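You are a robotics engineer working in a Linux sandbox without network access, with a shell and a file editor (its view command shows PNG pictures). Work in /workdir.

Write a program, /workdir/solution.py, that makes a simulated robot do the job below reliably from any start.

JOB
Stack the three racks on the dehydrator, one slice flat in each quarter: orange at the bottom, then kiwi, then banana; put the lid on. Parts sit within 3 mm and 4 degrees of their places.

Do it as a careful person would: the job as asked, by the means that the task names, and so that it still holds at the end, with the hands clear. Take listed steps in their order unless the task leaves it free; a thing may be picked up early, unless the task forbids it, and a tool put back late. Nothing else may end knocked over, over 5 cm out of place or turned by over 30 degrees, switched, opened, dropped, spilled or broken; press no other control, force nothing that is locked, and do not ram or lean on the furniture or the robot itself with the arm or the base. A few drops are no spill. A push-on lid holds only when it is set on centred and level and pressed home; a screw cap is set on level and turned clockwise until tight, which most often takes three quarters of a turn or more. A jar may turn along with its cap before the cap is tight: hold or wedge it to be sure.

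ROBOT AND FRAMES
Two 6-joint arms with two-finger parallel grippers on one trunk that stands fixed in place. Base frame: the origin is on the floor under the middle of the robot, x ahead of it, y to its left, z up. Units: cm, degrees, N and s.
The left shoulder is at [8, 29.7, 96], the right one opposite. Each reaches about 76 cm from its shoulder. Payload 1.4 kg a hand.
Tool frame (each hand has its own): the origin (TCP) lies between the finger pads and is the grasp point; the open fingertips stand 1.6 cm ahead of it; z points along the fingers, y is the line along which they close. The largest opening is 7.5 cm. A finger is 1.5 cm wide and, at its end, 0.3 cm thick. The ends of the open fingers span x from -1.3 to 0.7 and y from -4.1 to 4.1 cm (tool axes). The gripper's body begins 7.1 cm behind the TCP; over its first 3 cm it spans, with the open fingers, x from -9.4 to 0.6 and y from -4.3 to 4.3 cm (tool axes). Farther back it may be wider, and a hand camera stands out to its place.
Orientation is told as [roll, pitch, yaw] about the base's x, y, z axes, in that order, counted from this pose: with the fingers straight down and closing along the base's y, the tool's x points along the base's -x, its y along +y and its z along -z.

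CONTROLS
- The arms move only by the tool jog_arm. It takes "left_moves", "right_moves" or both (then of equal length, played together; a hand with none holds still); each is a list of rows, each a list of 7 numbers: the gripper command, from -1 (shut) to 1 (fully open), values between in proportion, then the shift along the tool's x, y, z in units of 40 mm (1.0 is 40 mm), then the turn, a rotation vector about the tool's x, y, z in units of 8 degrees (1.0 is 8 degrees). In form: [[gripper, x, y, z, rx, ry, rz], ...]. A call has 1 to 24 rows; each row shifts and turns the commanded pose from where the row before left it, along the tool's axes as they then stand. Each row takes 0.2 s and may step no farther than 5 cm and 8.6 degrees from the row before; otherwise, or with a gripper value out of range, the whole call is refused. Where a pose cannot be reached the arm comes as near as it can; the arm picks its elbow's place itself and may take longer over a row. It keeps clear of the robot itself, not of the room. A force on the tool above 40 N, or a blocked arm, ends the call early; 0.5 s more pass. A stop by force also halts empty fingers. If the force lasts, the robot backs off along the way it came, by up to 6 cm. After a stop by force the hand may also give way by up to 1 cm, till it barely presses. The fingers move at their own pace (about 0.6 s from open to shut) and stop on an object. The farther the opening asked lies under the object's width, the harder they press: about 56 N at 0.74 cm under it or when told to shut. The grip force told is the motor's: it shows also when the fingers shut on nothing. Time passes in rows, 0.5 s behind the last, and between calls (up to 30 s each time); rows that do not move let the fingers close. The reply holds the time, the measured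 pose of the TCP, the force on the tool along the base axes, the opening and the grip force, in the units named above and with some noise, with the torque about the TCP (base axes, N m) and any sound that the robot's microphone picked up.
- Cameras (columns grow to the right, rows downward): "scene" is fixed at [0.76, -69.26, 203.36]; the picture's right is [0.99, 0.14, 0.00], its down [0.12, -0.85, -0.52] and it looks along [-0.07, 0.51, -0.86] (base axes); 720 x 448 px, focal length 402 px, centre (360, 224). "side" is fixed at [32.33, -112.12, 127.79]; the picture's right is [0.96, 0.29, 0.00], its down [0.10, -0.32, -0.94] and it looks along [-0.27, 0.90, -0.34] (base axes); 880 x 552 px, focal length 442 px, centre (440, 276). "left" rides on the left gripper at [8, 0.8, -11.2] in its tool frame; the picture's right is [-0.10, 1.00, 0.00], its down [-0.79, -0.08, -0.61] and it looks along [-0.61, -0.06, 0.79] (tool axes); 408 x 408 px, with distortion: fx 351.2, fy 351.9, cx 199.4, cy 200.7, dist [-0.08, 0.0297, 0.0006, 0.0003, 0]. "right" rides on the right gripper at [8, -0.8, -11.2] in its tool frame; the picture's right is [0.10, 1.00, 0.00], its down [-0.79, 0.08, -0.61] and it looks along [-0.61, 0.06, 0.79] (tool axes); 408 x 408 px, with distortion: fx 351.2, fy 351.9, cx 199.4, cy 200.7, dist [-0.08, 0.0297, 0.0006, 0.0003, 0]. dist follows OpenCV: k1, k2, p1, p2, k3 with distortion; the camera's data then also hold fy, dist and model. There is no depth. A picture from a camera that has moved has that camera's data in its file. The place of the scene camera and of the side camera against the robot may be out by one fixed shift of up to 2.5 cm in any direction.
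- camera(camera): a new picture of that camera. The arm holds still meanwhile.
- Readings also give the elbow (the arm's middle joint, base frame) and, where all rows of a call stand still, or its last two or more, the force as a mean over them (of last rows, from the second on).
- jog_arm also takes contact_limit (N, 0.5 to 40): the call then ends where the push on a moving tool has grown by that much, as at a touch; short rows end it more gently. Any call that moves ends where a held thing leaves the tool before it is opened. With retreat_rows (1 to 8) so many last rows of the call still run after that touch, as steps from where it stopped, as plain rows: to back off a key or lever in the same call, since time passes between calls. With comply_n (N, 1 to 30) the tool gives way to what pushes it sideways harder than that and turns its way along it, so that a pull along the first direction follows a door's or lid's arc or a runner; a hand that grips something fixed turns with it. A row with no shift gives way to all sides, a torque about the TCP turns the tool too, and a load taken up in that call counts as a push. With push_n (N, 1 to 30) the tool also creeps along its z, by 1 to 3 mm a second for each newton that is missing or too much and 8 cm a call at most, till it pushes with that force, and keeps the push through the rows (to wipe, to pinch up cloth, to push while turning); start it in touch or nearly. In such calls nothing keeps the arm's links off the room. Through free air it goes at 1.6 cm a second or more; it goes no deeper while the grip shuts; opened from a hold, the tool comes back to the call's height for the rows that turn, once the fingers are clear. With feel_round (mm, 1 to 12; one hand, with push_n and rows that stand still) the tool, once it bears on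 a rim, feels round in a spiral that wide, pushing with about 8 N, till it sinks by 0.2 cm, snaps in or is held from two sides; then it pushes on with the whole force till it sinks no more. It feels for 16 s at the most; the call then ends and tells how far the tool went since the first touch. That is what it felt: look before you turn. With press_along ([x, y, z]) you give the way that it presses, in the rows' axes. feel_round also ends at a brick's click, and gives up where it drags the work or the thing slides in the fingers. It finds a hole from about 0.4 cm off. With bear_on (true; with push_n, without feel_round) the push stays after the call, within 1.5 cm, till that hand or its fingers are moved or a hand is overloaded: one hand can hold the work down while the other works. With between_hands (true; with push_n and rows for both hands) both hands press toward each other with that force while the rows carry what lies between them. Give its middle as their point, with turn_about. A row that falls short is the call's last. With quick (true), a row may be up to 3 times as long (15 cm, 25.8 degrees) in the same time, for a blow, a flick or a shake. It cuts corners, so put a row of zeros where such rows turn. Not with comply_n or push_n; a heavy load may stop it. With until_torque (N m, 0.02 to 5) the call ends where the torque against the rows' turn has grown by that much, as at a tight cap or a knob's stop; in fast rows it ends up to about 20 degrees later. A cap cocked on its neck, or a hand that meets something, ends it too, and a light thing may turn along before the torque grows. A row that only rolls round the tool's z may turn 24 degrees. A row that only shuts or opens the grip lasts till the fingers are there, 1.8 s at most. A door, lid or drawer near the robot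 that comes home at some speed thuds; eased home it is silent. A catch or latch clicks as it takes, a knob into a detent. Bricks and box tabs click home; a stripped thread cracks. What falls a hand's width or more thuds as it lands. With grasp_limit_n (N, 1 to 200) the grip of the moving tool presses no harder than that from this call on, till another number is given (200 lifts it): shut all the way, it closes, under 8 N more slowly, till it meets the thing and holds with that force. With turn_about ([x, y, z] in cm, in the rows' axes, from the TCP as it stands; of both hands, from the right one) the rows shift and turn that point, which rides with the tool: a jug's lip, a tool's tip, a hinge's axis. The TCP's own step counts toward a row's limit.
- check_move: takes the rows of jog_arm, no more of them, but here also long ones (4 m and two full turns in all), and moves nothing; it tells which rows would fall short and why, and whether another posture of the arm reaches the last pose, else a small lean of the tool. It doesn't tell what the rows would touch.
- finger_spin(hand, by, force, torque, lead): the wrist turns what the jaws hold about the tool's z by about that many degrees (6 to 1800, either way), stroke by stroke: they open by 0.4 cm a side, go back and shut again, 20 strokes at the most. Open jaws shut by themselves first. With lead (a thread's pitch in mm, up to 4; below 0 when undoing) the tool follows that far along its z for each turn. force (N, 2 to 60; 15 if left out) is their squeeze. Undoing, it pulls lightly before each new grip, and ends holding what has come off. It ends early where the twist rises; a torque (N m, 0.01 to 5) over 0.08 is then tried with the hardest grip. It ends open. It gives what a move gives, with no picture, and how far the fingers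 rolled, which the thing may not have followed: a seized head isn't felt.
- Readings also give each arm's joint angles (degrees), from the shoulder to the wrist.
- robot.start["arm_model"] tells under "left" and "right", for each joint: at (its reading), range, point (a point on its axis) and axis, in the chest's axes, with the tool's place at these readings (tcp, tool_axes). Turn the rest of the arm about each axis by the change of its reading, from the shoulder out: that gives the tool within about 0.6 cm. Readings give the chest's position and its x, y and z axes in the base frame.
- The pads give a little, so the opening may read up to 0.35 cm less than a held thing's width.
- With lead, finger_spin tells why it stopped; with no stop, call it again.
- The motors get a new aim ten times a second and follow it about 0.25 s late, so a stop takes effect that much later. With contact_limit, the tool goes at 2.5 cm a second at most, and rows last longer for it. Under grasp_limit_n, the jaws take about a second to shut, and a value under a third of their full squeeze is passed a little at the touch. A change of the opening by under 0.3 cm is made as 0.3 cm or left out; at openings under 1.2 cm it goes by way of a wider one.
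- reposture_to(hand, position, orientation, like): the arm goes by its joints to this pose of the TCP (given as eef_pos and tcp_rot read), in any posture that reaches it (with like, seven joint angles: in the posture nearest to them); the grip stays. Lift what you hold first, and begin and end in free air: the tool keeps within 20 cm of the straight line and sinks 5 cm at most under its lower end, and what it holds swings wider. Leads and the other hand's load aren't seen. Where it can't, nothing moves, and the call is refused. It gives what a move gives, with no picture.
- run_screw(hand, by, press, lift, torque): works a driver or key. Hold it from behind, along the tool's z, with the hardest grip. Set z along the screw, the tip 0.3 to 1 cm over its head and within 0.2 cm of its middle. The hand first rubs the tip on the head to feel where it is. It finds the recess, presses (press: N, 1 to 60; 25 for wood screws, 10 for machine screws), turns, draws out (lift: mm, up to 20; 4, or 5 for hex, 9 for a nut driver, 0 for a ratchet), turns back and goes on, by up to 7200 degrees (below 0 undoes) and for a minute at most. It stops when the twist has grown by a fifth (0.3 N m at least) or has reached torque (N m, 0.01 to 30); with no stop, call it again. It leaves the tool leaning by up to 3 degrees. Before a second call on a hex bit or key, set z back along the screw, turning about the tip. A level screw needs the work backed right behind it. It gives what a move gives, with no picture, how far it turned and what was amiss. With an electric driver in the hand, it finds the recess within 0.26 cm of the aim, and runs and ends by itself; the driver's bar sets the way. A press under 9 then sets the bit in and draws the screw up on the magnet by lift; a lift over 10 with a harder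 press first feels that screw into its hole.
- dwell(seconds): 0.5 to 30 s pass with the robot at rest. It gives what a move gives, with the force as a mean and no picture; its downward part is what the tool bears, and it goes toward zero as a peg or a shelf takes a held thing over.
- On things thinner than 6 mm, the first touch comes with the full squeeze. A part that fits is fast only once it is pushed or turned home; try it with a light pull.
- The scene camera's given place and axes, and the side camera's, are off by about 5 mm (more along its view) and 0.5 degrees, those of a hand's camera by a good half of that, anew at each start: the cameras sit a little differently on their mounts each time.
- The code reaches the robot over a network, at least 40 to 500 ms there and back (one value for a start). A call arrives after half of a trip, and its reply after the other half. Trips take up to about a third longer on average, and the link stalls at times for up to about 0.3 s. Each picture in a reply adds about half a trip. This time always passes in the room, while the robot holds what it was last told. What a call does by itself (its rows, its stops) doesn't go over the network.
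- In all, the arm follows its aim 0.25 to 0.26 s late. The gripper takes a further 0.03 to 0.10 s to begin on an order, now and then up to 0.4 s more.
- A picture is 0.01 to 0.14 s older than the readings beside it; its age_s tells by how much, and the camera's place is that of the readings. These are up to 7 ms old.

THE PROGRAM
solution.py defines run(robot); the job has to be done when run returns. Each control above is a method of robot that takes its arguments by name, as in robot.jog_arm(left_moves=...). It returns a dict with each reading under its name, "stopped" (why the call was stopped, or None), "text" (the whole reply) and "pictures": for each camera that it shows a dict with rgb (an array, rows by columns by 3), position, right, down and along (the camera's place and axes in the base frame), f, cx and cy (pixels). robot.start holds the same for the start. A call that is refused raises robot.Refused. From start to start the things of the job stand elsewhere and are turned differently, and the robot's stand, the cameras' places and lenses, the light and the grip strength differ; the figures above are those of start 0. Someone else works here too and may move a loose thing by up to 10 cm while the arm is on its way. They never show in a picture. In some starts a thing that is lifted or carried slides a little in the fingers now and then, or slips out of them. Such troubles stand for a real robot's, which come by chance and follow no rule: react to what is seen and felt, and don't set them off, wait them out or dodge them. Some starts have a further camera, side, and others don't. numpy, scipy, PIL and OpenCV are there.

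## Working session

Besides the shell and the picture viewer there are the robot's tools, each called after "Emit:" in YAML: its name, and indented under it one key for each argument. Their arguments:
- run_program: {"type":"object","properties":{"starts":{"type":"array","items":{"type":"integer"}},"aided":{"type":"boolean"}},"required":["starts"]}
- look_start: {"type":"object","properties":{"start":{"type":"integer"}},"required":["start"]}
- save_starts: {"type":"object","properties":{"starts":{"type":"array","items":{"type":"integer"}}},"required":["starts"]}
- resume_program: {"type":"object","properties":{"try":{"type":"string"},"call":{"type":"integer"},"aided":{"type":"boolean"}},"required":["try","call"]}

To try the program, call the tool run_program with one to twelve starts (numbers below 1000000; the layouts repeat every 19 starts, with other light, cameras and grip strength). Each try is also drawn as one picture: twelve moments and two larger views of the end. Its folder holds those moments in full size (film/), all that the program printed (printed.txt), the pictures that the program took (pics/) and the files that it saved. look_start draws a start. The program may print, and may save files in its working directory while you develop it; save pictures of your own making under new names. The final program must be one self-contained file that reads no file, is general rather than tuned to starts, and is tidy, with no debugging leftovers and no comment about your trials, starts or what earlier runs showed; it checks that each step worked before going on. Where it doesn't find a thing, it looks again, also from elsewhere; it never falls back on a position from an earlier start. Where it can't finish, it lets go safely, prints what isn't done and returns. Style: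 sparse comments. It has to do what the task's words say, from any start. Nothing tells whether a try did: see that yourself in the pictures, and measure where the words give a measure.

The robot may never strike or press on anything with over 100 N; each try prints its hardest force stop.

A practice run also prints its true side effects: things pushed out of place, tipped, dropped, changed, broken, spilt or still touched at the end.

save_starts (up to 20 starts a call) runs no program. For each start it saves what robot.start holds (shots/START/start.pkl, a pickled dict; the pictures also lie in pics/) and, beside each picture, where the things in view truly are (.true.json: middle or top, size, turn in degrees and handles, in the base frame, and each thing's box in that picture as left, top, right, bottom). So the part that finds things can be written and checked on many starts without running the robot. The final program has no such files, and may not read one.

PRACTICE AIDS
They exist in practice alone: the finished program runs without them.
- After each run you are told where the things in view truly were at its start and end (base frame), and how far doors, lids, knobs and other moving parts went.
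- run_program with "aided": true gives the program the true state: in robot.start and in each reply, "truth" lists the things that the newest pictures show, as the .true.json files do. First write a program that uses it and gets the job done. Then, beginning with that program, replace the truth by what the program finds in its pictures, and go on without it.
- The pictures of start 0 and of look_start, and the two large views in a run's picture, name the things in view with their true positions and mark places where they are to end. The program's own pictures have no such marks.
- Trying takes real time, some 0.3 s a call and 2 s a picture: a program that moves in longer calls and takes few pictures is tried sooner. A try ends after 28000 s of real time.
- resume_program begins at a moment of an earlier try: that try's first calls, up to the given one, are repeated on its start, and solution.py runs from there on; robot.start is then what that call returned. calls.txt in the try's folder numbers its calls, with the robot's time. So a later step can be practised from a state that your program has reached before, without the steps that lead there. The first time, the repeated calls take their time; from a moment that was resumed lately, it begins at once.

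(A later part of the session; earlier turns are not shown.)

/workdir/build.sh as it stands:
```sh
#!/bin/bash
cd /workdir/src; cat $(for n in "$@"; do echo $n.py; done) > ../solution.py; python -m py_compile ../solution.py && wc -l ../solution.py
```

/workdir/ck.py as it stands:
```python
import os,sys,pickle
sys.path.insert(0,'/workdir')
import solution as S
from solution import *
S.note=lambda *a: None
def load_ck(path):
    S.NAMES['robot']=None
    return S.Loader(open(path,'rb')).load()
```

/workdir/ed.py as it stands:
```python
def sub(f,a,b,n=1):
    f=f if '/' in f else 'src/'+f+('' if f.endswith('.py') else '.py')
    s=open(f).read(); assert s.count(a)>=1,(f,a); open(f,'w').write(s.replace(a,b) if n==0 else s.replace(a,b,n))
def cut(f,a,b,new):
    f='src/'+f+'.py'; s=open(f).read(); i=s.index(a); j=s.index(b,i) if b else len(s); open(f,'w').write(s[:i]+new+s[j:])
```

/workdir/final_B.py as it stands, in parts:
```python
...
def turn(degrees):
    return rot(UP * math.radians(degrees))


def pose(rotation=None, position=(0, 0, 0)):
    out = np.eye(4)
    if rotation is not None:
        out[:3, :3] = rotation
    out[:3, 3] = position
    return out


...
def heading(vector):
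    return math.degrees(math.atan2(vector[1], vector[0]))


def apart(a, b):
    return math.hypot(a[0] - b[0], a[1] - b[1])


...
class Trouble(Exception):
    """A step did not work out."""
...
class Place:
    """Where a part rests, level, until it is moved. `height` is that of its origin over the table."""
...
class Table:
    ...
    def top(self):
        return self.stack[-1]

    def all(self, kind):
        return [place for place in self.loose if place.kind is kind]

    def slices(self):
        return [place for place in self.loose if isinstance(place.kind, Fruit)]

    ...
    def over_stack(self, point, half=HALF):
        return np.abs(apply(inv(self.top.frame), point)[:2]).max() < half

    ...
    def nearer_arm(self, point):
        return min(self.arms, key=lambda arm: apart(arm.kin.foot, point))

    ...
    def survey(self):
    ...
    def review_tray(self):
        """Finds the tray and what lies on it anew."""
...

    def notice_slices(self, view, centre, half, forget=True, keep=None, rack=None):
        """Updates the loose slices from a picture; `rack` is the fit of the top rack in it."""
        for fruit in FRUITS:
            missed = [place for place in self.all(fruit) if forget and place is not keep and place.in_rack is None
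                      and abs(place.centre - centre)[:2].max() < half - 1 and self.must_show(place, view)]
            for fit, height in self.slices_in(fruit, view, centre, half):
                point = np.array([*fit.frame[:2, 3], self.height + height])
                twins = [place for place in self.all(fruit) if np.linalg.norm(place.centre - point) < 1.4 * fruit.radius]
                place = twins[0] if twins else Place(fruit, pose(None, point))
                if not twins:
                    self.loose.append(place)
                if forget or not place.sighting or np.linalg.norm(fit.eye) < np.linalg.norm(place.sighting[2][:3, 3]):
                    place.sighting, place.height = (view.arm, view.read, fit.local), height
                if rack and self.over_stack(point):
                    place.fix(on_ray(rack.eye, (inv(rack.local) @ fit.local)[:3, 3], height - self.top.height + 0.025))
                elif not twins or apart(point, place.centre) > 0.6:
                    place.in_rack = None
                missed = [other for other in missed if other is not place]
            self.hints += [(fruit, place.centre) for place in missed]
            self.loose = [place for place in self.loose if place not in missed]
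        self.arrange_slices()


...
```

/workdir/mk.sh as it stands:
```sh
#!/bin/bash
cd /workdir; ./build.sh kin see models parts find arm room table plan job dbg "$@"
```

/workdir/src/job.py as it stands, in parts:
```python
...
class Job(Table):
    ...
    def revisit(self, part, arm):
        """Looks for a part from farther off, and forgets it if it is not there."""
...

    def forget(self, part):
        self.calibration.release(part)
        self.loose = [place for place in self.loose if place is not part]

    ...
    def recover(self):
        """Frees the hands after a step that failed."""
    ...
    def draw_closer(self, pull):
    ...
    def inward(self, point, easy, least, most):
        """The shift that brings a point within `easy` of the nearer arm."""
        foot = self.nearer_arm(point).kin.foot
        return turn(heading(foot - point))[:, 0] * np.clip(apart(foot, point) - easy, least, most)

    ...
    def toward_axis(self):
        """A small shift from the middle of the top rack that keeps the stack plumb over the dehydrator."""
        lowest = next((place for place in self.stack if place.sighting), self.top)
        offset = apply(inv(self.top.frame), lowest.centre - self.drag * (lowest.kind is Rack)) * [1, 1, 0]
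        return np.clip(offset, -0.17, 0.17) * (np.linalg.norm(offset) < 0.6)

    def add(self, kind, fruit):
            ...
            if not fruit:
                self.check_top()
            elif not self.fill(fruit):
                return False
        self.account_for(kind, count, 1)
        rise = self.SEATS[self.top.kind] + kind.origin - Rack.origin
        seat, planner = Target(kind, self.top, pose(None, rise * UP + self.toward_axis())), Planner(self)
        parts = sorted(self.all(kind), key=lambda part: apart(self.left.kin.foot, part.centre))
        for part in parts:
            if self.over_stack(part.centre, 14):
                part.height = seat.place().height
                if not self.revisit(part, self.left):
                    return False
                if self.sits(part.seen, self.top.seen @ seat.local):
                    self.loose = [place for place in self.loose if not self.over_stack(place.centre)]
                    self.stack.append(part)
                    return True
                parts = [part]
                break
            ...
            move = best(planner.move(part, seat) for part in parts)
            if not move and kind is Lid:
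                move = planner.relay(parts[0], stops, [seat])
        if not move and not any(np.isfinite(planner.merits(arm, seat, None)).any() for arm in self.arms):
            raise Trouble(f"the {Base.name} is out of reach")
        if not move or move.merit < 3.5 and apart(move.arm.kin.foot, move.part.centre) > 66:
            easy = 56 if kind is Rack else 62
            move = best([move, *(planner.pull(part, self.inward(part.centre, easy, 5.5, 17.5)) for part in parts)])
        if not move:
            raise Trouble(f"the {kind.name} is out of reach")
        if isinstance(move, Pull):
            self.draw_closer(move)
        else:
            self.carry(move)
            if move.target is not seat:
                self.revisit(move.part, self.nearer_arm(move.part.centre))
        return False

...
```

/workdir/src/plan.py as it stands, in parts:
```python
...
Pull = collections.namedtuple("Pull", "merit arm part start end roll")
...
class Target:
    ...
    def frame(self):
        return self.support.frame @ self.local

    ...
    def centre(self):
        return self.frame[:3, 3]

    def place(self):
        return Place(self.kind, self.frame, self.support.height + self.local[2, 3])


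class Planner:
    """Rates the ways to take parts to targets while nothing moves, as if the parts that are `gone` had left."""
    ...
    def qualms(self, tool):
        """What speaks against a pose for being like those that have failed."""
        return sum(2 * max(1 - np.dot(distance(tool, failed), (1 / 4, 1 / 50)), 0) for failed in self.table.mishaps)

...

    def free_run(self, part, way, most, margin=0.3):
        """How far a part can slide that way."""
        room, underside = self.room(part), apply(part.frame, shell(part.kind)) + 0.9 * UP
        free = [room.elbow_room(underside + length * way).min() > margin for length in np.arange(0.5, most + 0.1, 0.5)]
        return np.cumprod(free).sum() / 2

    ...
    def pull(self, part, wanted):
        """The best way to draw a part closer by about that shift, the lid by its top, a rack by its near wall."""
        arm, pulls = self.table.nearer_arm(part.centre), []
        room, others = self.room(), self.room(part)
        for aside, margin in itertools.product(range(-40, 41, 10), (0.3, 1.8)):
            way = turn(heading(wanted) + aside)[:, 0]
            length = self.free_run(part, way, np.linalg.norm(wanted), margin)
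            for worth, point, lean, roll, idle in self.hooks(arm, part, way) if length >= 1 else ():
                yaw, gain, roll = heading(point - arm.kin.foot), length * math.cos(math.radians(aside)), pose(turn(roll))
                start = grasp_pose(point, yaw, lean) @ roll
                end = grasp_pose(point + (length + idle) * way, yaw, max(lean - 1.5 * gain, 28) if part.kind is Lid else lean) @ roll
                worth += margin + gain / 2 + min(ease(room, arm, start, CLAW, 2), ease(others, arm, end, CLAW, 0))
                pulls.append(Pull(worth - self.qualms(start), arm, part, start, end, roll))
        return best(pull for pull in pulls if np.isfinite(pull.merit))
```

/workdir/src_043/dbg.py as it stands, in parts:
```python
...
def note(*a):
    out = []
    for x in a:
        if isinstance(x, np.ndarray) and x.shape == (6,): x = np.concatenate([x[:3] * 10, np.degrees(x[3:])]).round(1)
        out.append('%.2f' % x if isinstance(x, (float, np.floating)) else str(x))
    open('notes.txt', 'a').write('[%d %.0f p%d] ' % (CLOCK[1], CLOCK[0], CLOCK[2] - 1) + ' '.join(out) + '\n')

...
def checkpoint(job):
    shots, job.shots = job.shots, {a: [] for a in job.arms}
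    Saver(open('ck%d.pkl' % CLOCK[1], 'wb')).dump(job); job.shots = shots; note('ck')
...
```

View /workdir/v/g.png

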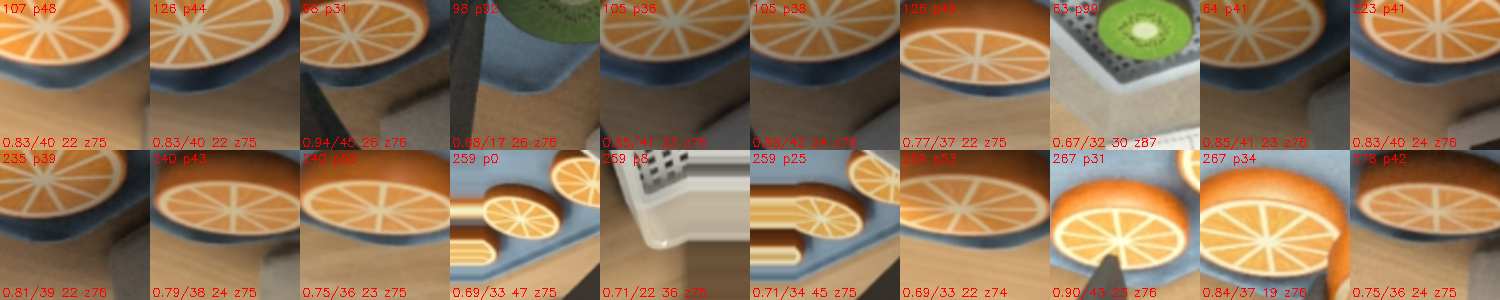

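```bash
cd /workdir && grep -E "FINAL|laid|MOVE.*True|sits|mount|PULL base" runs/047_start278/notes.txt | cut -c1-170 | sed 's/array//; s/np.float64//'; grep -B6 "does not show" runs/047_start267/notes.txt | cut -c1-150 | head -8
```

```text
[0 0 p-1] mount left 0.79 [ 0.32 -0.08  0.44]
[0 0 p-1] mount right 0.87 [0.38 0.06 0.01]
[8 14 p3] mount left 0.90 [ 0.38 -0.06  0.43]
[20 46 p7] mount right 0.90 [ 0.39  0.04 -0.  ]
[25 62 p8] mount left 0.91 [ 0.38 -0.06  0.43]
[63 159 p25] MOVE rack left 6.42 lean 28 [55.85 24.93 74.22] to [58.    2.88 82.02]  True
[82 191 p28] sits [-0.02 -0.02  0.22] [0.26 0.2  0.18 0.23] T[56.9, 2.6, 83.9] 87 t0 T[56.8, 2.7, 78.2] 87 t0
[82 191 p28] PULL base [-3.4  -0.81  0.  ] [57.99  3.01 81.11] T[56.8, 2.7, 78.2] 87 t0
[109 223 p31] sits [ 0.13 -0.29  0.05] [0.05 0.04 0.04 0.06] T[54.2, 2.2, 83.8] 87 t0 T[54.3, 2.3, 78.2] 87 t0
[109 223 p31] MOVE orange right 4.87 lean 28 [ 58.67 -29.36  75.36] to [50.8  -1.56 83.06]  True
[140 278 p36] laid [ 1.82 -1.19  0.25] true (([ 4.32, -4.18]), 0, 0.4) 1
[140 278 p36] MOVE orange right 4.38 lean 32 [ 58.52 -22.41  75.26] to [51.23  7.22 82.96]  True
[181 339 p41] laid [0.1  0.19 0.25] true (([-4.48, -4.24]), 0, 0.4) 1
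[210 408 p45] laid [5.53 2.06 0.  ] true (([-20.16,  -6.96]), 0, -7.8) 0
[210 408 p45] MOVE orange left 3.92 lean 32 [49.55 23.21 74.59] to [60.04  6.88 82.79]  True
[233 456 p49] laid [2.07 0.64 0.25] true (([-4.55,  4.67]), 0, 0.4) 1
[259 519 p53] laid [5.82 0.98 0.  ] true (([-20.15,  -7.16]), 0, -7.8) 0
[259 519 p53] MOVE orange left 4.76 lean 36 [49.58 23.1  74.6 ] to [59.75 -1.95 82.8 ]  True
[289 575 p58] laid [0. 0. 0.] true (([4.28, 4.33]), 0, 0.4) 0
[291 578 p59] FINAL [ 1.75 -1.24] [0.04 0.15] [-1.06  0.49] [1.87 0.69]
[291 578 p59] MOVE orange left 3.78 lean 28 [51.18 -1.71 82.93] to [50.94 -1.54 82.9 ]  True
[327 629 p64] laid [1.79 0.04 0.25] true (([ 4.22, -4.18]), 0, 0.4) 1
[329 632 p65] FINAL [1.14 0.49] [-0.02  0.13] [-1.04  0.49] [1.77 0.61]
[329 632 p65] MOVE rack left 6.49 lean 28 [56.98 48.79 73.99] to [55.65  2.54 85.09]  True
[346 664 p68] sits [0.01 0.03 0.04] [0.04 0.06 0.03 0.02] T[54.3, 2.3, 83.8] 87 t0 T[54.3, 2.3, 78.2] 87 t0
[352 671 p70] sits [ 0.09  0.22 -0.  ] [-0.03  0.03  0.03 -0.03] T[54.3, 2.3, 83.8] 87 t0 T[54.3, 2.3, 78.2] 87 t0
[352 671 p70] MOVE kiwi right 5.83 lean 28 [ 52.45 -22.44  75.24] to [51.04 -1.66 86.24]  True
[390 735 p76] laid [0.44 0.24 0.25] true (([-4.28, -4.33]), 0, 0.4) 1
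[390 735 p76] MOVE kiwi right 4.20 lean 36 [ 50.85 -37.81  75.09] to [51.44  7.1  86.09]  True
[430 799 p81] laid [-0.8  -0.18  0.25] true (([-4.34,  4.38]), 0, 0.4) 1
[430 799 p81] MOVE kiwi left 3.65 lean 40 [ 51.26 -15.43  74.95] to [60.19  6.62 85.95]  True
[465 867 p87] laid [-1.56  0.44  0.25] true (([4.27, 4.43]), 0, 0.4) 1
[465 867 p87] MOVE kiwi right 2.85 lean 36 [ 52.   -29.74  74.99] to [59.77 -2.1  85.99]  True
[505 936 p93] laid [-4.48 -7.56  7.04] true (([ 4.43, -4.37]), 0, 0.4) 1
[505 936 p93] MOVE kiwi left 2.45 lean 40 [59.33 -2.82 86.35] to [59.77 -2.09 85.65]  True
[549 1005 p99] laid [ 0. -0.  0.] true (([4.38, 4.34]), 0, 3.7) 0
[553 1012 p101] FINAL [-0.51  0.14] [-1.45  0.66] [0.73 0.78] [-1.22 -0.  ]
[565 1043 p104] FINAL [-0.51  0.08] [-1.48  0.67] [0.75 0.74] [-1.23 -0.04]
[565 1043 p104] MOVE rack left 6.26 lean 28 [62.32 27.29 73.35] to [55.63  2.42 87.75]  True
[584 1076 p107] sits [ 0.07 -0.06  0.01] [0.   0.02 0.03 0.01] T[54.3, 2.3, 87.1] 87 t0 T[54.3, 2.3, 78.2] 87 t0
[590 1083 p109] sits [ 0.24 -0.18 -0.09] [-0.08 -0.06 -0.1  -0.13] T[54.3, 2.3, 87.1] 87 t0 T[54.3, 2.3, 78.2] 87 t0
[590 1083 p109] MOVE banana right 6.41 lean 28 [ 45.4  -37.24  74.77] to [51.01 -1.81 89.07]  True
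[621 1138 p115] laid [-1.28  0.8   0.25] true (([ 4.24, -4.48]), 0, 0.4) 1
[621 1138 p115] MOVE banana left 5.13 lean 32 [ 42.7  -17.2   75.15] to [51.45  6.77 89.45]  True
[630 1167 p118] MOVE banana right 3.41 lean 32 [ 43.81 -23.97  75.15] to [51.45  6.77 89.45]  True
[671 1238 p124] laid [-3.24 -3.54  0.25] true (([-3.96, -4.71]), 0, 0.4) 1
[671 1238 p124] MOVE banana right 3.20 lean 36 [ 44.01 -30.42  75.22] to [59.78 -2.35 89.52]  True
[707 1294 p129] laid [-1.82 -0.03  0.25] true (([4.49, 4.14]), 0, 0.4) 1
[732 1343 p133] laid [ 1.54  0.15 -0.  ] true (([18.45, -6.24]), 0, -7.3) 0
[732 1343 p133] MOVE banana left 4.70 lean 40 [ 47.96 -16.32  75.14] to [60.25  6.28 89.44]  True
[777 1420 p138] laid [ 0.59 -0.05  0.25] true (([-4.34,  4.38]), 0, 0.4) 1
[779 1424 p139] FINAL [-1.28 -0.55] [-0.82  1.41] [ 0.73 -0.07] [-3.37 -3.59]
[779 1424 p139] MOVE banana left 6.95 lean 28 [51.16  6.33 89.54] to [51.5   6.69 89.52]  True
[803 1458 p143] laid [0.54 0.1  0.25] true (([-4.38, -4.34]), 0, 0.4) 1
[807 1465 p145] FINAL [-1.2  -0.52] [-0.92  1.15] [ 1.18 -0.25] [ 0.59 -0.09]
[824 1510 p149] FINAL [-1.   -0.65] [-1.05  1.01] [ 1.28 -0.3 ] [ 0.67 -0.1 ]
[856 1573 p154] FINAL [-0.98 -0.93] [-1.    1.12] [ 0.79 -0.14] [ 0.52 -0.02]
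[856 1573 p154] MOVE lid right 5.22 lean 36 [ 56.06 -26.12  75.37] to [55.77  2.02 92.57]  True
[882 1621 p157] sits [ 0.25 -0.2   0.21] [0.24 0.19 0.17 0.23] T[54.6, 2.2, 90.4] 87 t0 T[54.3, 2.3, 78.2] 87 t0
[891 1643 p159] sits [-0.13 -0.52 -0.05] [ 0.01 -0.06 -0.1  -0.04] T[54.6, 2.2, 90.4] 87 t0 T[54.3, 2.3, 78.2] 87 t0
[92 222 p31] at grasp [-0.4 -0.7  0.3 -0.3  0.  -0.2] lag [ 1.5  1.1 -0.6 -0.2  0.3 -0.1] F [1.2, 0.1, -0.1]
[94 225 p31] pinch 5.57 5.31 2.40
[98 233 p32] load 1.00 37 [-0.1 -0.1  2.7 -0.1 -0.5 -0. ] err[-9.  2.  0.] t1 2.30
[98 233 p32] rack [0. 0. 0. 0. 0. 0.]
[104 243 p33] load 0.92 34 [-1.   0.1  0.3 -0.  -0.2 -0. ] err[-10.   3.   0.] t0 2.70
[104 243 p33] low None None
[104 243 p33] TROUBLE the rack does not show
--
```

```bash
cd /workdir && grep -E "moved" runs/047_start278/notes.txt | cut -c1-120; awk -F'[[ ]' '($2>=565 && $2<=590) || $2>=862' runs/047_start278/notes.txt | cut -c1-170 | grep -v " ck"; cat > u9.py <<'E'
from ck import *
import glob
d=sys.argv[1]
for c in sorted(int(f.split('ck')[-1][:-4]) for f in glob.glob(d+'/ck*.pkl'))[1:]:
    job=load_ck(f'{d}/ck{c}.pkl'); print(c,*[p.centre[:2] for p in job.stack],'%.2f'%job.height,job.drag[:2],(job.top.frame[:3,:3]@job.toward_axis())[:2])
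E
python3 u9.py runs/047_start278
```

```text
[829 1526 p150] moved lid [-5.8 -7.1 -5.7 -0.   0.5 -0.9]
[565 1043 p104] FINAL [-0.51  0.08] [-1.48  0.67] [0.75 0.74] [-1.23 -0.04]
[565 1043 p104] MOVE rack left 6.26 lean 28 [62.32 27.29 73.35] to [55.63  2.42 87.75]  True
[567 1049 p105] seen rack [-1.3  0.3 -0.3  0.1  0.1 -0.2] err[ 12.  -1. -11.] t0
[570 1055 p105] at grasp [-0.  -0.2  0.   0.1  0.4 -0. ] lag [-0.5  0.4  2.2 -0.1 -0.1 -0.1] F [-0.2, 0.0, 0.4]
[575 1065 p106] load 1.00 532 [ 0.5  1.2 -0.1  0.   0.1  0.1] err[ 15.   2. -10.] t0 31.50
[582 1075 p106] lower [-0.5 -0.5 -0.9 -0.1  0.2  0. ] 0.11 F [1.4, -1.1, -0.1]
[583 1076 p106] lower [ 0.1 -0.9 -0.2  0.  -0.1  0. ] 0.01 F [1.4, -0.1, 4.1]
[584 1076 p107] load 0.99 528 [0.  0.1 0.  0.1 0.  0. ] err[13.  0. 23.] t0 31.00
[584 1076 p107] sits [ 0.07 -0.06  0.01] [0.   0.02 0.03 0.01] T[54.3, 2.3, 87.1] 87 t0 T[54.3, 2.3, 78.2] 87 t0
[590 1083 p109] sits [ 0.24 -0.18 -0.09] [-0.08 -0.06 -0.1  -0.13] T[54.3, 2.3, 87.1] 87 t0 T[54.3, 2.3, 78.2] 87 t0
[590 1083 p109] MOVE banana right 6.41 lean 28 [ 45.4  -37.24  74.77] to [51.01 -1.81 89.07]  True
[863 1593 p155] at grasp [-0.5  0.7  0.6  0.1 -0.2  0.1] lag [ 0.1 -0.7  1.4  0.3  0.1  0.2] F [-1.6, 0.4, 0.0]
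[868 1603 p156] load 0.99 71 [-1.  -1.   2.3 -0.1 -2.4 -0.2] None 25.50
[880 1620 p156] lower [-3.4  0.7 -0.7  0.  -0.7  0. ] 0.25 F [0.5, 1.5, 6.0]
[881 1621 p156] lower [-3.4  1.3 -0.  -0.  -0.9 -0. ] 0.19 F [0.2, 0.4, 7.5]
[882 1621 p157] load 0.97 70 [-0.2 -0.2  0.1 -0.6  0.6 -0.1] None 26.70
[882 1621 p157] sits [ 0.25 -0.2   0.21] [0.24 0.19 0.17 0.23] T[54.6, 2.2, 90.4] 87 t0 T[54.3, 2.3, 78.2] 87 t0
[891 1643 p159] sits [-0.13 -0.52 -0.05] [ 0.01 -0.06 -0.1  -0.04] T[54.6, 2.2, 90.4] 87 t0 T[54.3, 2.3, 78.2] 87 t0
[891 1643 p159] DONE
59 [57.99  2.89] 73.82 [0. 0.] [0. 0.]
105 [55.07  2.46] 73.78 [-0.1 -0.1] [-0. -0.]
109 [55.07  2.46] [55.32  2.57] 73.76 [-0.1 -0.1] [0.1 0.1]
140 [55.07  2.46] [55.35  2.59] 73.66 [-0.1 -0.1] [0.1 0.1]
181 [55.07  2.46] [55.43  2.65] 73.49 [-0.1 -0.1] [0.1 0.1]
210 [55.07  2.46] [55.43  2.65] 73.49 [-0.1 -0.1] [0.1 0.1]
233 [55.07  2.46] [55.52  2.58] 73.50 [-0.1 -0.1] [0.1 0.1]
259 [55.07  2.46] [55.52  2.58] 73.50 [-0.1 -0.1] [0.1 0.1]
289 [55.07  2.46] [55.52  2.56] 73.59 [-0.1 -0.1] [0.1 0.1]
327 [55.07  2.46] [55.54  2.49] 73.61 [-0.1 -0.1] [0.1 0.1]
348 [55.07  2.46] [55.54  2.41] 73.64 [-0.1 -0.1] [0.1 0.1]
352 [55.07  2.46] [55.54  2.41] [55.6   2.52] 73.64 [-0.1 -0.1] [ 0.04 -0.01]
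390 [55.07  2.46] [55.52  2.4 ] [55.58  2.54] 73.49 [-0.1 -0.1] [ 0.04 -0.04]
430 [55.07  2.46] [55.51  2.33] [55.58  2.5 ] 73.35 [-0.1 -0.1] [ 0.04 -0.07]
465 [55.07  2.46] [55.52  2.38] [55.61  2.52] 73.39 [-0.1 -0.1] [ 0.01 -0.04]
505 [55.07  2.46] [55.5   2.37] [55.63  2.56] 73.05 [-0.1 -0.1] [-0.02 -0.1 ]
549 [55.07  2.46] [55.52  2.33] [55.65  2.54] 72.94 [-0.1 -0.1] [-0.03 -0.11]
563 [55.07  2.46] [55.52  2.35] [55.65  2.55] 72.98 [-0.1 -0.1] [-0.03 -0.11]
586 [55.07  2.46] [55.53  2.31] [55.67  2.52] 72.94 [-0.1 -0.1] [-0.03 -0.11]
590 [55.07  2.46] [55.53  2.31] [55.66  2.52] [55.58  2.28] 72.97 [-0.1 -0.1] [0.05 0.12]
621 [55.07  2.46] [55.46  2.05] [55.58  2.24] [55.63  2.19] 73.35 [-0.1 -0.1] [-0.07 -0.04]
630 [55.07  2.46] [55.46  2.05] [55.58  2.24] [55.63  2.19] 73.35 [-0.1 -0.1] [-0.07 -0.04]
671 [55.07  2.46] [55.49  2.11] [55.61  2.3 ] [55.65  2.28] 73.42 [-0.1 -0.1] [-0.06 -0.07]
707 [55.07  2.46] [55.52  2.03] [55.65  2.23] [55.65  2.17] 73.34 [-0.1 -0.1] [-0.03 -0.04]
732 [55.07  2.46] [55.52  2.03] [55.65  2.23] [55.65  2.17] 73.34 [-0.1 -0.1] [-0.03 -0.04]
777 [55.07  2.46] [55.52  1.99] [55.65  2.19] [55.65  2.11] 73.38 [-0.1 -0.1] [-0.02 -0.03]
803 [55.07  2.46] [55.51  1.97] [55.64  2.16] [55.62  2.06] 73.50 [-0.1 -0.1] [-0.01  0.01]
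817 [55.07  2.46] [55.52  1.82] [55.65  2.01] [55.63  1.89] 73.53 [-0.1 -0.1] [0.   0.02]
852 [55.07  2.46] [55.65  1.95] [55.77  2.14] [55.76  2.04] 73.43 [-0.1 -0.1] [-0.01  0.  ]
884 [55.07  2.46] [55.58  1.83] [55.7   2.02] [55.7   1.93] 73.28 [-0.1 -0.1] [-0.02 -0.01]
```

```bash
cd /workdir && cat > u10.py <<'E'
from ed import *
sub('table','''                place = twins[0] if twins else Place(fruit, pose(None, point))
                if not twins:
                    self.loose.append(place)
''','''                place = twins[0] if twins else Place(fruit, pose(None, point))
                if not twins:
                    if self.part_of_larger(place):
                        continue
                    self.loose.append(place)
''')
sub('table','''    def notice_slices(self''','''    def part_of_larger(self, place):
        """Whether what looks like a slice overlaps a larger one."""
        return any(place.kind.radius < other.kind.radius and apart(place.centre, other.centre) < other.kind.radius + 1.2
                   for other in self.slices())

    def notice_slices(self''')
sub('job','''    def forget(self, part):
''','''    def review(self, parts, within):
        """Looks again at parts that cannot be moved, and at the slices that may only seem to be in their way."""
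        near = [other for other in self.slices() if other not in parts and not self.over_stack(other.centre)
                and any(apart(other.centre, part.centre) < within for part in parts)]
        for part in parts + near:
            if part in self.loose:
                self.revisit(part, self.nearer_arm(part.centre))

    def forget(self, part):
''')
sub('job','''            for part in parts:
                self.revisit(part, self.nearer_arm(part.centre))
            raise Trouble(f"no {fruit.name} slice''','''            self.review(parts, 6)
            raise Trouble(f"no {fruit.name} slice''')
sub('job','''        if not move:
            raise Trouble(f"the {kind.name} is out of reach")''','''        if not move:
            self.review(parts, 22)
            raise Trouble(f"the {kind.name} is out of reach")''')
sub('plan','''        for aside, margin in itertools.product(range(-40, 41, 10), (0.3, 1.8)):
            way = turn(heading(wanted) + aside)[:, 0]
            length = self.free_run(part, way, np.linalg.norm(wanted), margin)
''','''        for aside, (margin, shove) in itertools.product(range(-70, 71, 10), ((1.8, 0), (0.3, 0), (0.3, 2))):
            way = turn(heading(wanted) + aside)[:, 0]
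            length = min(self.free_run(part, way, np.linalg.norm(wanted), margin) + shove,
                         self.free_run(part, way, np.linalg.norm(wanted), margin, self.table.tray))
            last_resort = 6 * (abs(aside) > 40) + 5 * shove
''')
sub('plan','pulls.append(Pull(worth - self.qualms(start),','pulls.append(Pull(worth - last_resort - self.qualms(start),')
sub('plan','''most, margin=0.3):
        """How far a part can slide that way."""
        room, underside = self.room(part),''','''most, margin=0.3, shoving=None):
        """How far a part can slide that way."""
        room, underside = self.room(part, shoving),''')
E
python3 u10.py; cat > src/exp28.py <<'E'

def EXP(job):
    job.survey(); checkpoint(job)
    lid = job.all(Lid)[0]
    job.revisit(lid, job.nearer_arm(lid.centre))
    for k in range(5):
        job.loose = [p for p in job.loose if not isinstance(p.kind, Fruit)]
        pull = Planner(job).pull(lid, job.inward(lid.centre, 62, 5.5, 17.5))
        note('LID', lid.centre, lid.yaw, apart(lid.centre, job.nearer_arm(lid.centre).kin.foot), pull and pull.merit, job.tray.centre)
        if not pull or k == 4: break
        try: job.draw_closer(pull)
        except Trouble as t: note('TROUBLE', t); job.recover()
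        job.review_tray()
E
./mk.sh exp28; cat > u11.py <<'E'
from ck import *
import time,glob
job=load_ck(sorted(glob.glob('runs/047_start247/ck*.pkl'),key=lambda p:int(p.split('ck')[-1][:-4]))[-1]); lid=job.all(Lid)[0]; t=time.time()
p=Planner(job).pull(lid,job.inward(lid.centre,62,5.5,17.5)); print(p and (p.merit,(p.end-p.start)[:3,3]),time.time()-t)
E
python3 u11.py
```

```text
2441 ../solution.py
(np.float64(-0.6854491956433977), array([-0.53,  1.71,  0.01])) 1.7098472118377686
```

Emit:
run_program:
  starts: [253,15,16]
  aided: true

```text
start 253: the program ran to its end; ended at 318 s after 114 calls; force stops 0; side effects: none; picture: runs/048_start253/film.png
truly, at the start (base frame, cm): dehydrator base middle [53.6, 19.1, 78.2], turned -82.0 degrees; drying rack middle [47.8, 40.6, 76.0], turned -86.0 degrees; orange slice middle [57.2, 1.5, 75.0], turned 92.0 degrees; orange slice middle [57.5, -5.9, 75.0], turned 142.0 degrees; orange slice middle [57.7, -13.3, 75.0], turned -168.0 degrees; orange slice middle [58.0, -20.7, 75.0], turned -118.0 degrees; drying rack middle [72.1, 43.9, 76.0], turned 17.0 degrees; kiwi slice middle [50.2, 1.2, 75.0], turned 92.0 degrees; kiwi slice middle [50.5, -6.2, 75.0], turned 142.0 degrees; kiwi slice middle [50.7, -13.6, 75.0], turned -168.0 degrees; kiwi slice middle [51.0, -21.0, 75.0], turned -118.0 degrees; drying rack middle [46.9, 62.8, 76.0], turned -101.0 degrees; banana slice middle [44.2, 1.0, 75.1], turned 92.0 degrees; banana slice middle [44.5, -6.4, 75.1], turned 142.0 degrees; banana slice middle [44.7, -13.8, 75.1], turned -168.0 degrees; banana slice middle [45.0, -21.2, 75.1], turned -118.0 degrees
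truly, at the end (base frame, cm): dehydrator base middle [53.6, 19.1, 78.2], turned -82.0 degrees; drying rack middle [47.8, 40.6, 76.0], turned -86.0 degrees; orange slice middle [57.1, 1.4, 75.0], turned 92.0 degrees; orange slice middle [57.3, -6.0, 75.0], turned 142.0 degrees; orange slice middle [57.5, -13.4, 75.0], turned -168.0 degrees; orange slice middle [57.7, -20.8, 75.0], turned -118.0 degrees; drying rack middle [72.1, 43.9, 76.0], turned 17.0 degrees; kiwi slice middle [50.1, 1.2, 75.0], turned 92.0 degrees; kiwi slice middle [50.3, -6.2, 75.0], turned 142.0 degrees; kiwi slice middle [50.5, -13.6, 75.0], turned -168.0 degrees; kiwi slice middle [50.7, -21.0, 75.0], turned -118.0 degrees; drying rack middle [46.9, 62.8, 76.0], turned -101.0 degrees; banana slice middle [44.1, 1.0, 75.1], turned 92.0 degrees; banana slice middle [44.3, -6.4, 75.1], turned 142.0 degrees; banana slice middle [44.5, -13.8, 75.1], turned -168.0 degrees; banana slice middle [44.7, -21.2, 75.1], turned -118.0 degrees

start 15: the program ran to its end; ended at 381 s after 137 calls; force stops 0; side effects: none; picture: runs/048_start15/film.png
truly, at the start (base frame, cm): dehydrator base middle [52.0, 30.3, 78.2], turned -96.0 degrees; drying rack middle [50.4, 51.8, 76.0], turned -96.0 degrees; orange slice middle [55.0, 12.2, 75.0], turned 89.0 degrees; orange slice middle [54.9, 4.8, 75.0], turned 139.0 degrees; orange slice middle [54.8, -2.6, 75.0], turned -171.0 degrees; orange slice middle [54.7, -10.0, 75.0], turned -121.0 degrees; drying rack middle [71.6, 53.1, 76.0], turned -99.0 degrees; kiwi slice middle [48.0, 12.3, 75.0], turned 89.0 degrees; kiwi slice middle [47.9, 4.9, 75.0], turned 139.0 degrees; kiwi slice middle [47.8, -2.5, 75.0], turned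 -171.0 degrees; kiwi slice middle [47.7, -9.9, 75.0], turned -121.0 degrees; drying rack middle [50.4, 72.3, 76.0], turned -90.0 degrees; banana slice middle [40.7, 11.2, 75.1], turned 47.0 degrees; banana slice middle [41.9, 5.0, 75.1], turned 139.0 degrees; banana slice middle [41.8, -2.4, 75.1], turned -171.0 degrees; banana slice middle [41.7, -9.8, 75.1], turned -121.0 degrees
truly, at the end (base frame, cm): dehydrator base middle [52.0, 30.3, 78.2], turned -96.0 degrees; drying rack middle [50.4, 51.8, 76.0], turned -96.0 degrees; orange slice middle [55.0, 12.2, 75.0], turned 89.0 degrees; orange slice middle [54.9, 4.8, 75.0], turned 139.0 degrees; orange slice middle [54.8, -2.6, 75.0], turned -171.0 degrees; orange slice middle [54.7, -10.0, 75.0], turned -121.0 degrees; drying rack middle [71.6, 53.1, 76.0], turned -99.0 degrees; kiwi slice middle [48.0, 12.3, 75.0], turned 89.0 degrees; kiwi slice middle [47.9, 4.9, 75.0], turned 139.0 degrees; kiwi slice middle [47.8, -2.5, 75.0], turned -171.0 degrees; kiwi slice middle [47.7, -9.9, 75.0], turned -121.0 degrees; drying rack middle [50.4, 72.3, 76.0], turned -90.0 degrees; banana slice middle [40.7, 11.2, 75.1], turned 47.0 degrees; banana slice middle [41.9, 5.0, 75.1], turned 139.0 degrees; banana slice middle [41.8, -2.4, 75.1], turned -171.0 degrees; banana slice middle [41.7, -9.8, 75.1], turned -121.0 degrees

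start 16: the program ran to its end; ended at 283 s after 118 calls; force stops 0; side effects: none; picture: runs/048_start16/film.png
truly, at the start (base frame, cm): dehydrator base middle [49.5, 29.9, 78.2], turned 88.0 degrees; drying rack middle [47.9, 50.4, 76.0], turned -90.0 degrees; orange slice middle [56.0, 14.1, 75.0], turned 92.0 degrees; orange slice middle [56.2, 6.8, 75.0], turned 142.0 degrees; orange slice middle [56.4, -0.6, 75.0], turned -168.0 degrees; orange slice middle [56.7, -8.0, 75.0], turned -118.0 degrees; drying rack middle [69.6, 56.5, 76.0], turned -86.0 degrees; kiwi slice middle [49.0, 13.9, 75.0], turned 92.0 degrees; kiwi slice middle [49.2, 6.5, 75.0], turned 142.0 degrees; kiwi slice middle [49.4, -0.9, 75.0], turned -168.0 degrees; kiwi slice middle [49.7, -8.3, 75.0], turned -118.0 degrees; drying rack middle [48.3, 75.8, 76.0], turned -87.0 degrees; banana slice middle [40.9, 12.5, 75.1], turned -148.0 degrees; banana slice middle [43.2, 6.3, 75.1], turned 142.0 degrees; banana slice middle [43.4, -1.1, 75.1], turned -168.0 degrees; banana slice middle [43.4, -6.2, 75.1], turned 176.0 degrees
truly, at the end (base frame, cm): dehydrator base middle [55.0, 30.2, 78.2], turned 87.0 degrees; drying rack middle [47.9, 50.4, 76.0], turned -90.0 degrees; orange slice middle [56.0, 14.1, 75.0], turned 92.0 degrees; orange slice middle [56.2, 6.8, 75.0], turned 142.0 degrees; orange slice middle [56.4, -0.6, 75.0], turned -168.0 degrees; orange slice middle [56.7, -8.0, 75.0], turned -118.0 degrees; drying rack middle [69.6, 56.5, 76.0], turned -86.0 degrees; kiwi slice middle [49.0, 13.9, 75.0], turned 92.0 degrees; kiwi slice middle [49.2, 6.5, 75.0], turned 142.0 degrees; kiwi slice middle [49.4, -0.9, 75.0], turned -168.0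 degrees; kiwi slice middle [49.7, -8.3, 75.0], turned -118.0 degrees; drying rack middle [48.3, 75.8, 76.0], turned -87.0 degrees; banana slice middle [40.9, 12.5, 75.1], turned -148.0 degrees; banana slice middle [43.2, 6.3, 75.1], turned 142.0 degrees; banana slice middle [43.4, -1.1, 75.1], turned -168.0 degrees; banana slice middle [43.4, -6.2, 75.1], turned 176.0 degrees
```

```bash
cd /workdir && for f in runs/048_start*/notes.txt; do echo $f; grep -E "LID|PULL|drawn|TROUBLE|Error" $f | cut -d']' -f2- | cut -c1-120; done
```

```text
runs/048_start15/notes.txt
 LID [75.55 -3.56 75.45] 9.31 74.41 7.29 [49.46  0.98 73.79]
 PULL lid [75.55 -3.56 75.45] [-2.96 -5.47  0.05] 42.00 0.00
 drawn [-2.86 -4.13 -0.  ]
 LID [72.69 -7.69 75.45] 10.60 70.32 6.03 [49.54  0.9  73.99]
 PULL lid [72.69 -7.69 75.45] [-1.67 -2.8   0.01] 33.00 0.00
 drawn [-1.27 -1.87  0.08]
 LID [71.42 -9.56 75.52] 10.67 68.54 -3.52 [49.56  0.88 74.07]
 PULL lid [71.42 -9.56 75.52] [-2.62 -0.82  0.01] 33.00 0.00
 drawn [-0.89 -0.75  0.02]
 LID [ 70.53 -10.31  75.54] 7.48 67.47 -3.19 [49.61  0.87 74.09]
 PULL lid [ 70.53 -10.31  75.54] [-2.62 -0.8   0.01] 33.00 0.00
 TROUBLE the lid did not come closer
 LID [ 70.19 -10.92  75.51] 4.48 66.97 -4.36 [49.61  0.86 74.05]
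runs/048_start16/notes.txt
 LID [72.89  2.72 75.33] 4.61 72.24 6.73 [49.88  2.55 73.88]
 PULL lid [72.89  2.72 75.33] [-1.08  1.41  0.01] 37.00 0.00
 drawn [-0.69  0.16  0.23]
 LID [72.2   2.88 75.57] 4.08 71.54 5.74 [50.46  2.05 74.11]
 PULL lid [72.2   2.88 75.57] [-1.26  2.46  0.02] 37.00 0.00
 drawn [-0.77  1.03 -0.03]
 LID [71.43  3.91 75.53] 2.56 70.44 5.65 [50.17  1.88 74.08]
 PULL lid [71.43  3.91 75.53] [-1.09  1.4   0.01] 33.00 0.00
 TROUBLE the lid did not come closer
 LID [71.05  4.23 75.52] 1.62 69.97 -0.60 [50.15  1.85 74.07]
 PULL lid [71.05  4.23 75.52] [-0.63  4.25  0.  ] 28.00 1.00
 drawn [-0.44  2.98 -0.06]
 LID [70.6   7.21 75.46] -1.85 68.51 -5.47 [50.37  2.06 74.01]
runs/048_start253/notes.txt
 LID [ 77.58 -16.46  75.38] 16.15 72.83 6.81 [51.53 -9.89 73.79]
 PULL lid [ 77.58 -16.46  75.38] [-2.44 -2.14  0.03] 40.00 0.00
 drawn [-1.59 -0.72 -0.06]
 LID [ 75.99 -17.18  75.32] 19.83 71.14 5.91 [51.33 -9.87 73.87]
 PULL lid [ 75.99 -17.18  75.32] [-2.05 -2.53  0.01] 33.00 0.00
 drawn [-1.18 -1.08  0.04]
 LID [ 74.81 -18.26  75.36] 22.79 69.80 -3.88 [51.37 -9.9  73.91]
 PULL lid [ 74.81 -18.26  75.36] [-1.77 -2.12  0.01] 33.00 0.00
 TROUBLE the lid did not come closer
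 LID [ 74.74 -18.59  75.35] 22.65 69.67 -4.78 [51.26 -9.96 73.9 ]
 PULL lid [ 74.74 -18.59  75.35] [-1.82 -2.13  0.  ] 28.00 1.00
 TROUBLE the lid did not come closer
 LID [ 74.58 -18.97  75.36] 22.67 69.45 -1.17 [ 50.97 -10.56  73.91]
```

```bash
cd /workdir && ls && cat final.py && cat mk.sh && wc -l src/*.py
```

```text
__pycache__
a1.py
a10.py
a11.py
a12.py
a13.py
a14.py
a2.py
a3.py
a4.py
a5.py
a6.py
a7.py
a8.py
a9.py
b1.py
b10.py
b11.py
b12.py
b13.py
b14.py
b15.py
b16.py
b17.py
b2.py
b3.py
b4.py
b5.py
b6.py
b7.py
b8.py
b9.py
ban.pkl
build.sh
c1.py
c2.py
c3.py
c4.py
cache
cal14.pkl
ck.py
cov.py
cov2.py
cov3.py
cov4.py
cues.pkl
cues2.pkl
d1.py
dry.py
dryall.sh
ds.py
ds16.pkl
e1.py
e2.py
e3.py
e4.py
e5.py
e6.py
e7.py
ed.py
f1.py
f2.py
f3.py
fin.py
final.py
final_A.py
final_B.py
g1.py
g2.py
g3.py
g4.py
g5.py
g6.py
h1.py
h2.py
h3.py
inrack.pkl
k1.py
k2.py
k3.py
k4.py
k5.py
k6.py
k7.py
ld.py
ld0.py
ld1.py
ld2.py
ld3.py
ld4.py
lids.pkl
lidstrips.pkl
lint.py
m1.py
m2.py
m3.py
m4.py
m5.py
m6.py
m7.py
mk.sh
mv.py
mv2.py
mv3.py
n1.py
n10.py
n11.py
n12.py
n13.py
n2.py
n3.py
n4.py
n5.py
n6.py
n7.py
n8.py
n9.py
neg.pkl
o16.txt
o23.txt
off.py
p1.py
pics
play.pkl
r1.py
r2.py
r3.py
r4.py
r5.py
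r6.py
r7.py
r8.py
r9.py
racks.pkl
rep.py
runs
sh.py
shots
sol_old.py
solution.py
src
src_026
src_027
src_029
src_033
src_034b
src_038
src_043
src_bak1
src_bak2
st.py
st2.py
st3.py
st4.py
start0
t1.py
t2.py
t3.py
t30.py
t4.py
t41.py
t5.py
t6.py
t7.py
t8.py
t9.py
tools.py
top.py
u1.py
u10.py
u11.py
u2.py
u3.py
u4.py
u5.py
u6.py
u7.py
u8.py
u9.py
v
import re,ast
src=''.join(open('src/%s.py'%n).read() for n in 'kin see models parts find arm room table plan job'.split())
src=src.replace('            for place in missed:\n                note("forget", fruit.name, place.centre)\n','')
lines=[l for l in src.split('\n') if not re.match(r'\s*(note\(|at_hand or note\(|fit\.lead = )',l)]
out='\n'.join(lines).replace('except Trouble as trouble:\n                self.recover()','except Trouble:\n                self.recover()'); ast.parse(out)
assert not re.search(r'\bnote\(|told_near|true_offset|\bcheck\(|truth|\.lead\b|\bopen\(',out)
open('solution.py','w').write(out); print(len(lines),'lines; longest',max(map(len,lines)))
#!/bin/bash
cd /workdir; ./build.sh kin see models parts find arm room table plan job dbg "$@"
   324 src/arm.py
    97 src/dbg.py
    26 src/exp1.py
    27 src/exp10.py
    17 src/exp11.py
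    28 src/exp12.py
    13 src/exp13.py
    32 src/exp14.py
    32 src/exp15.py
    46 src/exp2.py
     1 src/exp20.py
    19 src/exp21.py
     4 src/exp22.py
     2 src/exp23.py
     3 src/exp24.py
     1 src/exp25.py
    38 src/exp26.py
     6 src/exp27.py
    13 src/exp28.py
    54 src/exp3.py
    11 src/exp4.py
     9 src/exp5.py
    17 src/exp6.py
    37 src/exp7.py
    49 src/exp8.py
    29 src/exp9.py
    47 src/exp_common.py
   100 src/find.py
   526 src/job.py
    74 src/job0.py
   162 src/kin.py
    42 src/models.py
   294 src/parts.py
   162 src/plan.py
   137 src/room.py
   214 src/see.py
   370 src/table.py
  3063 total
```

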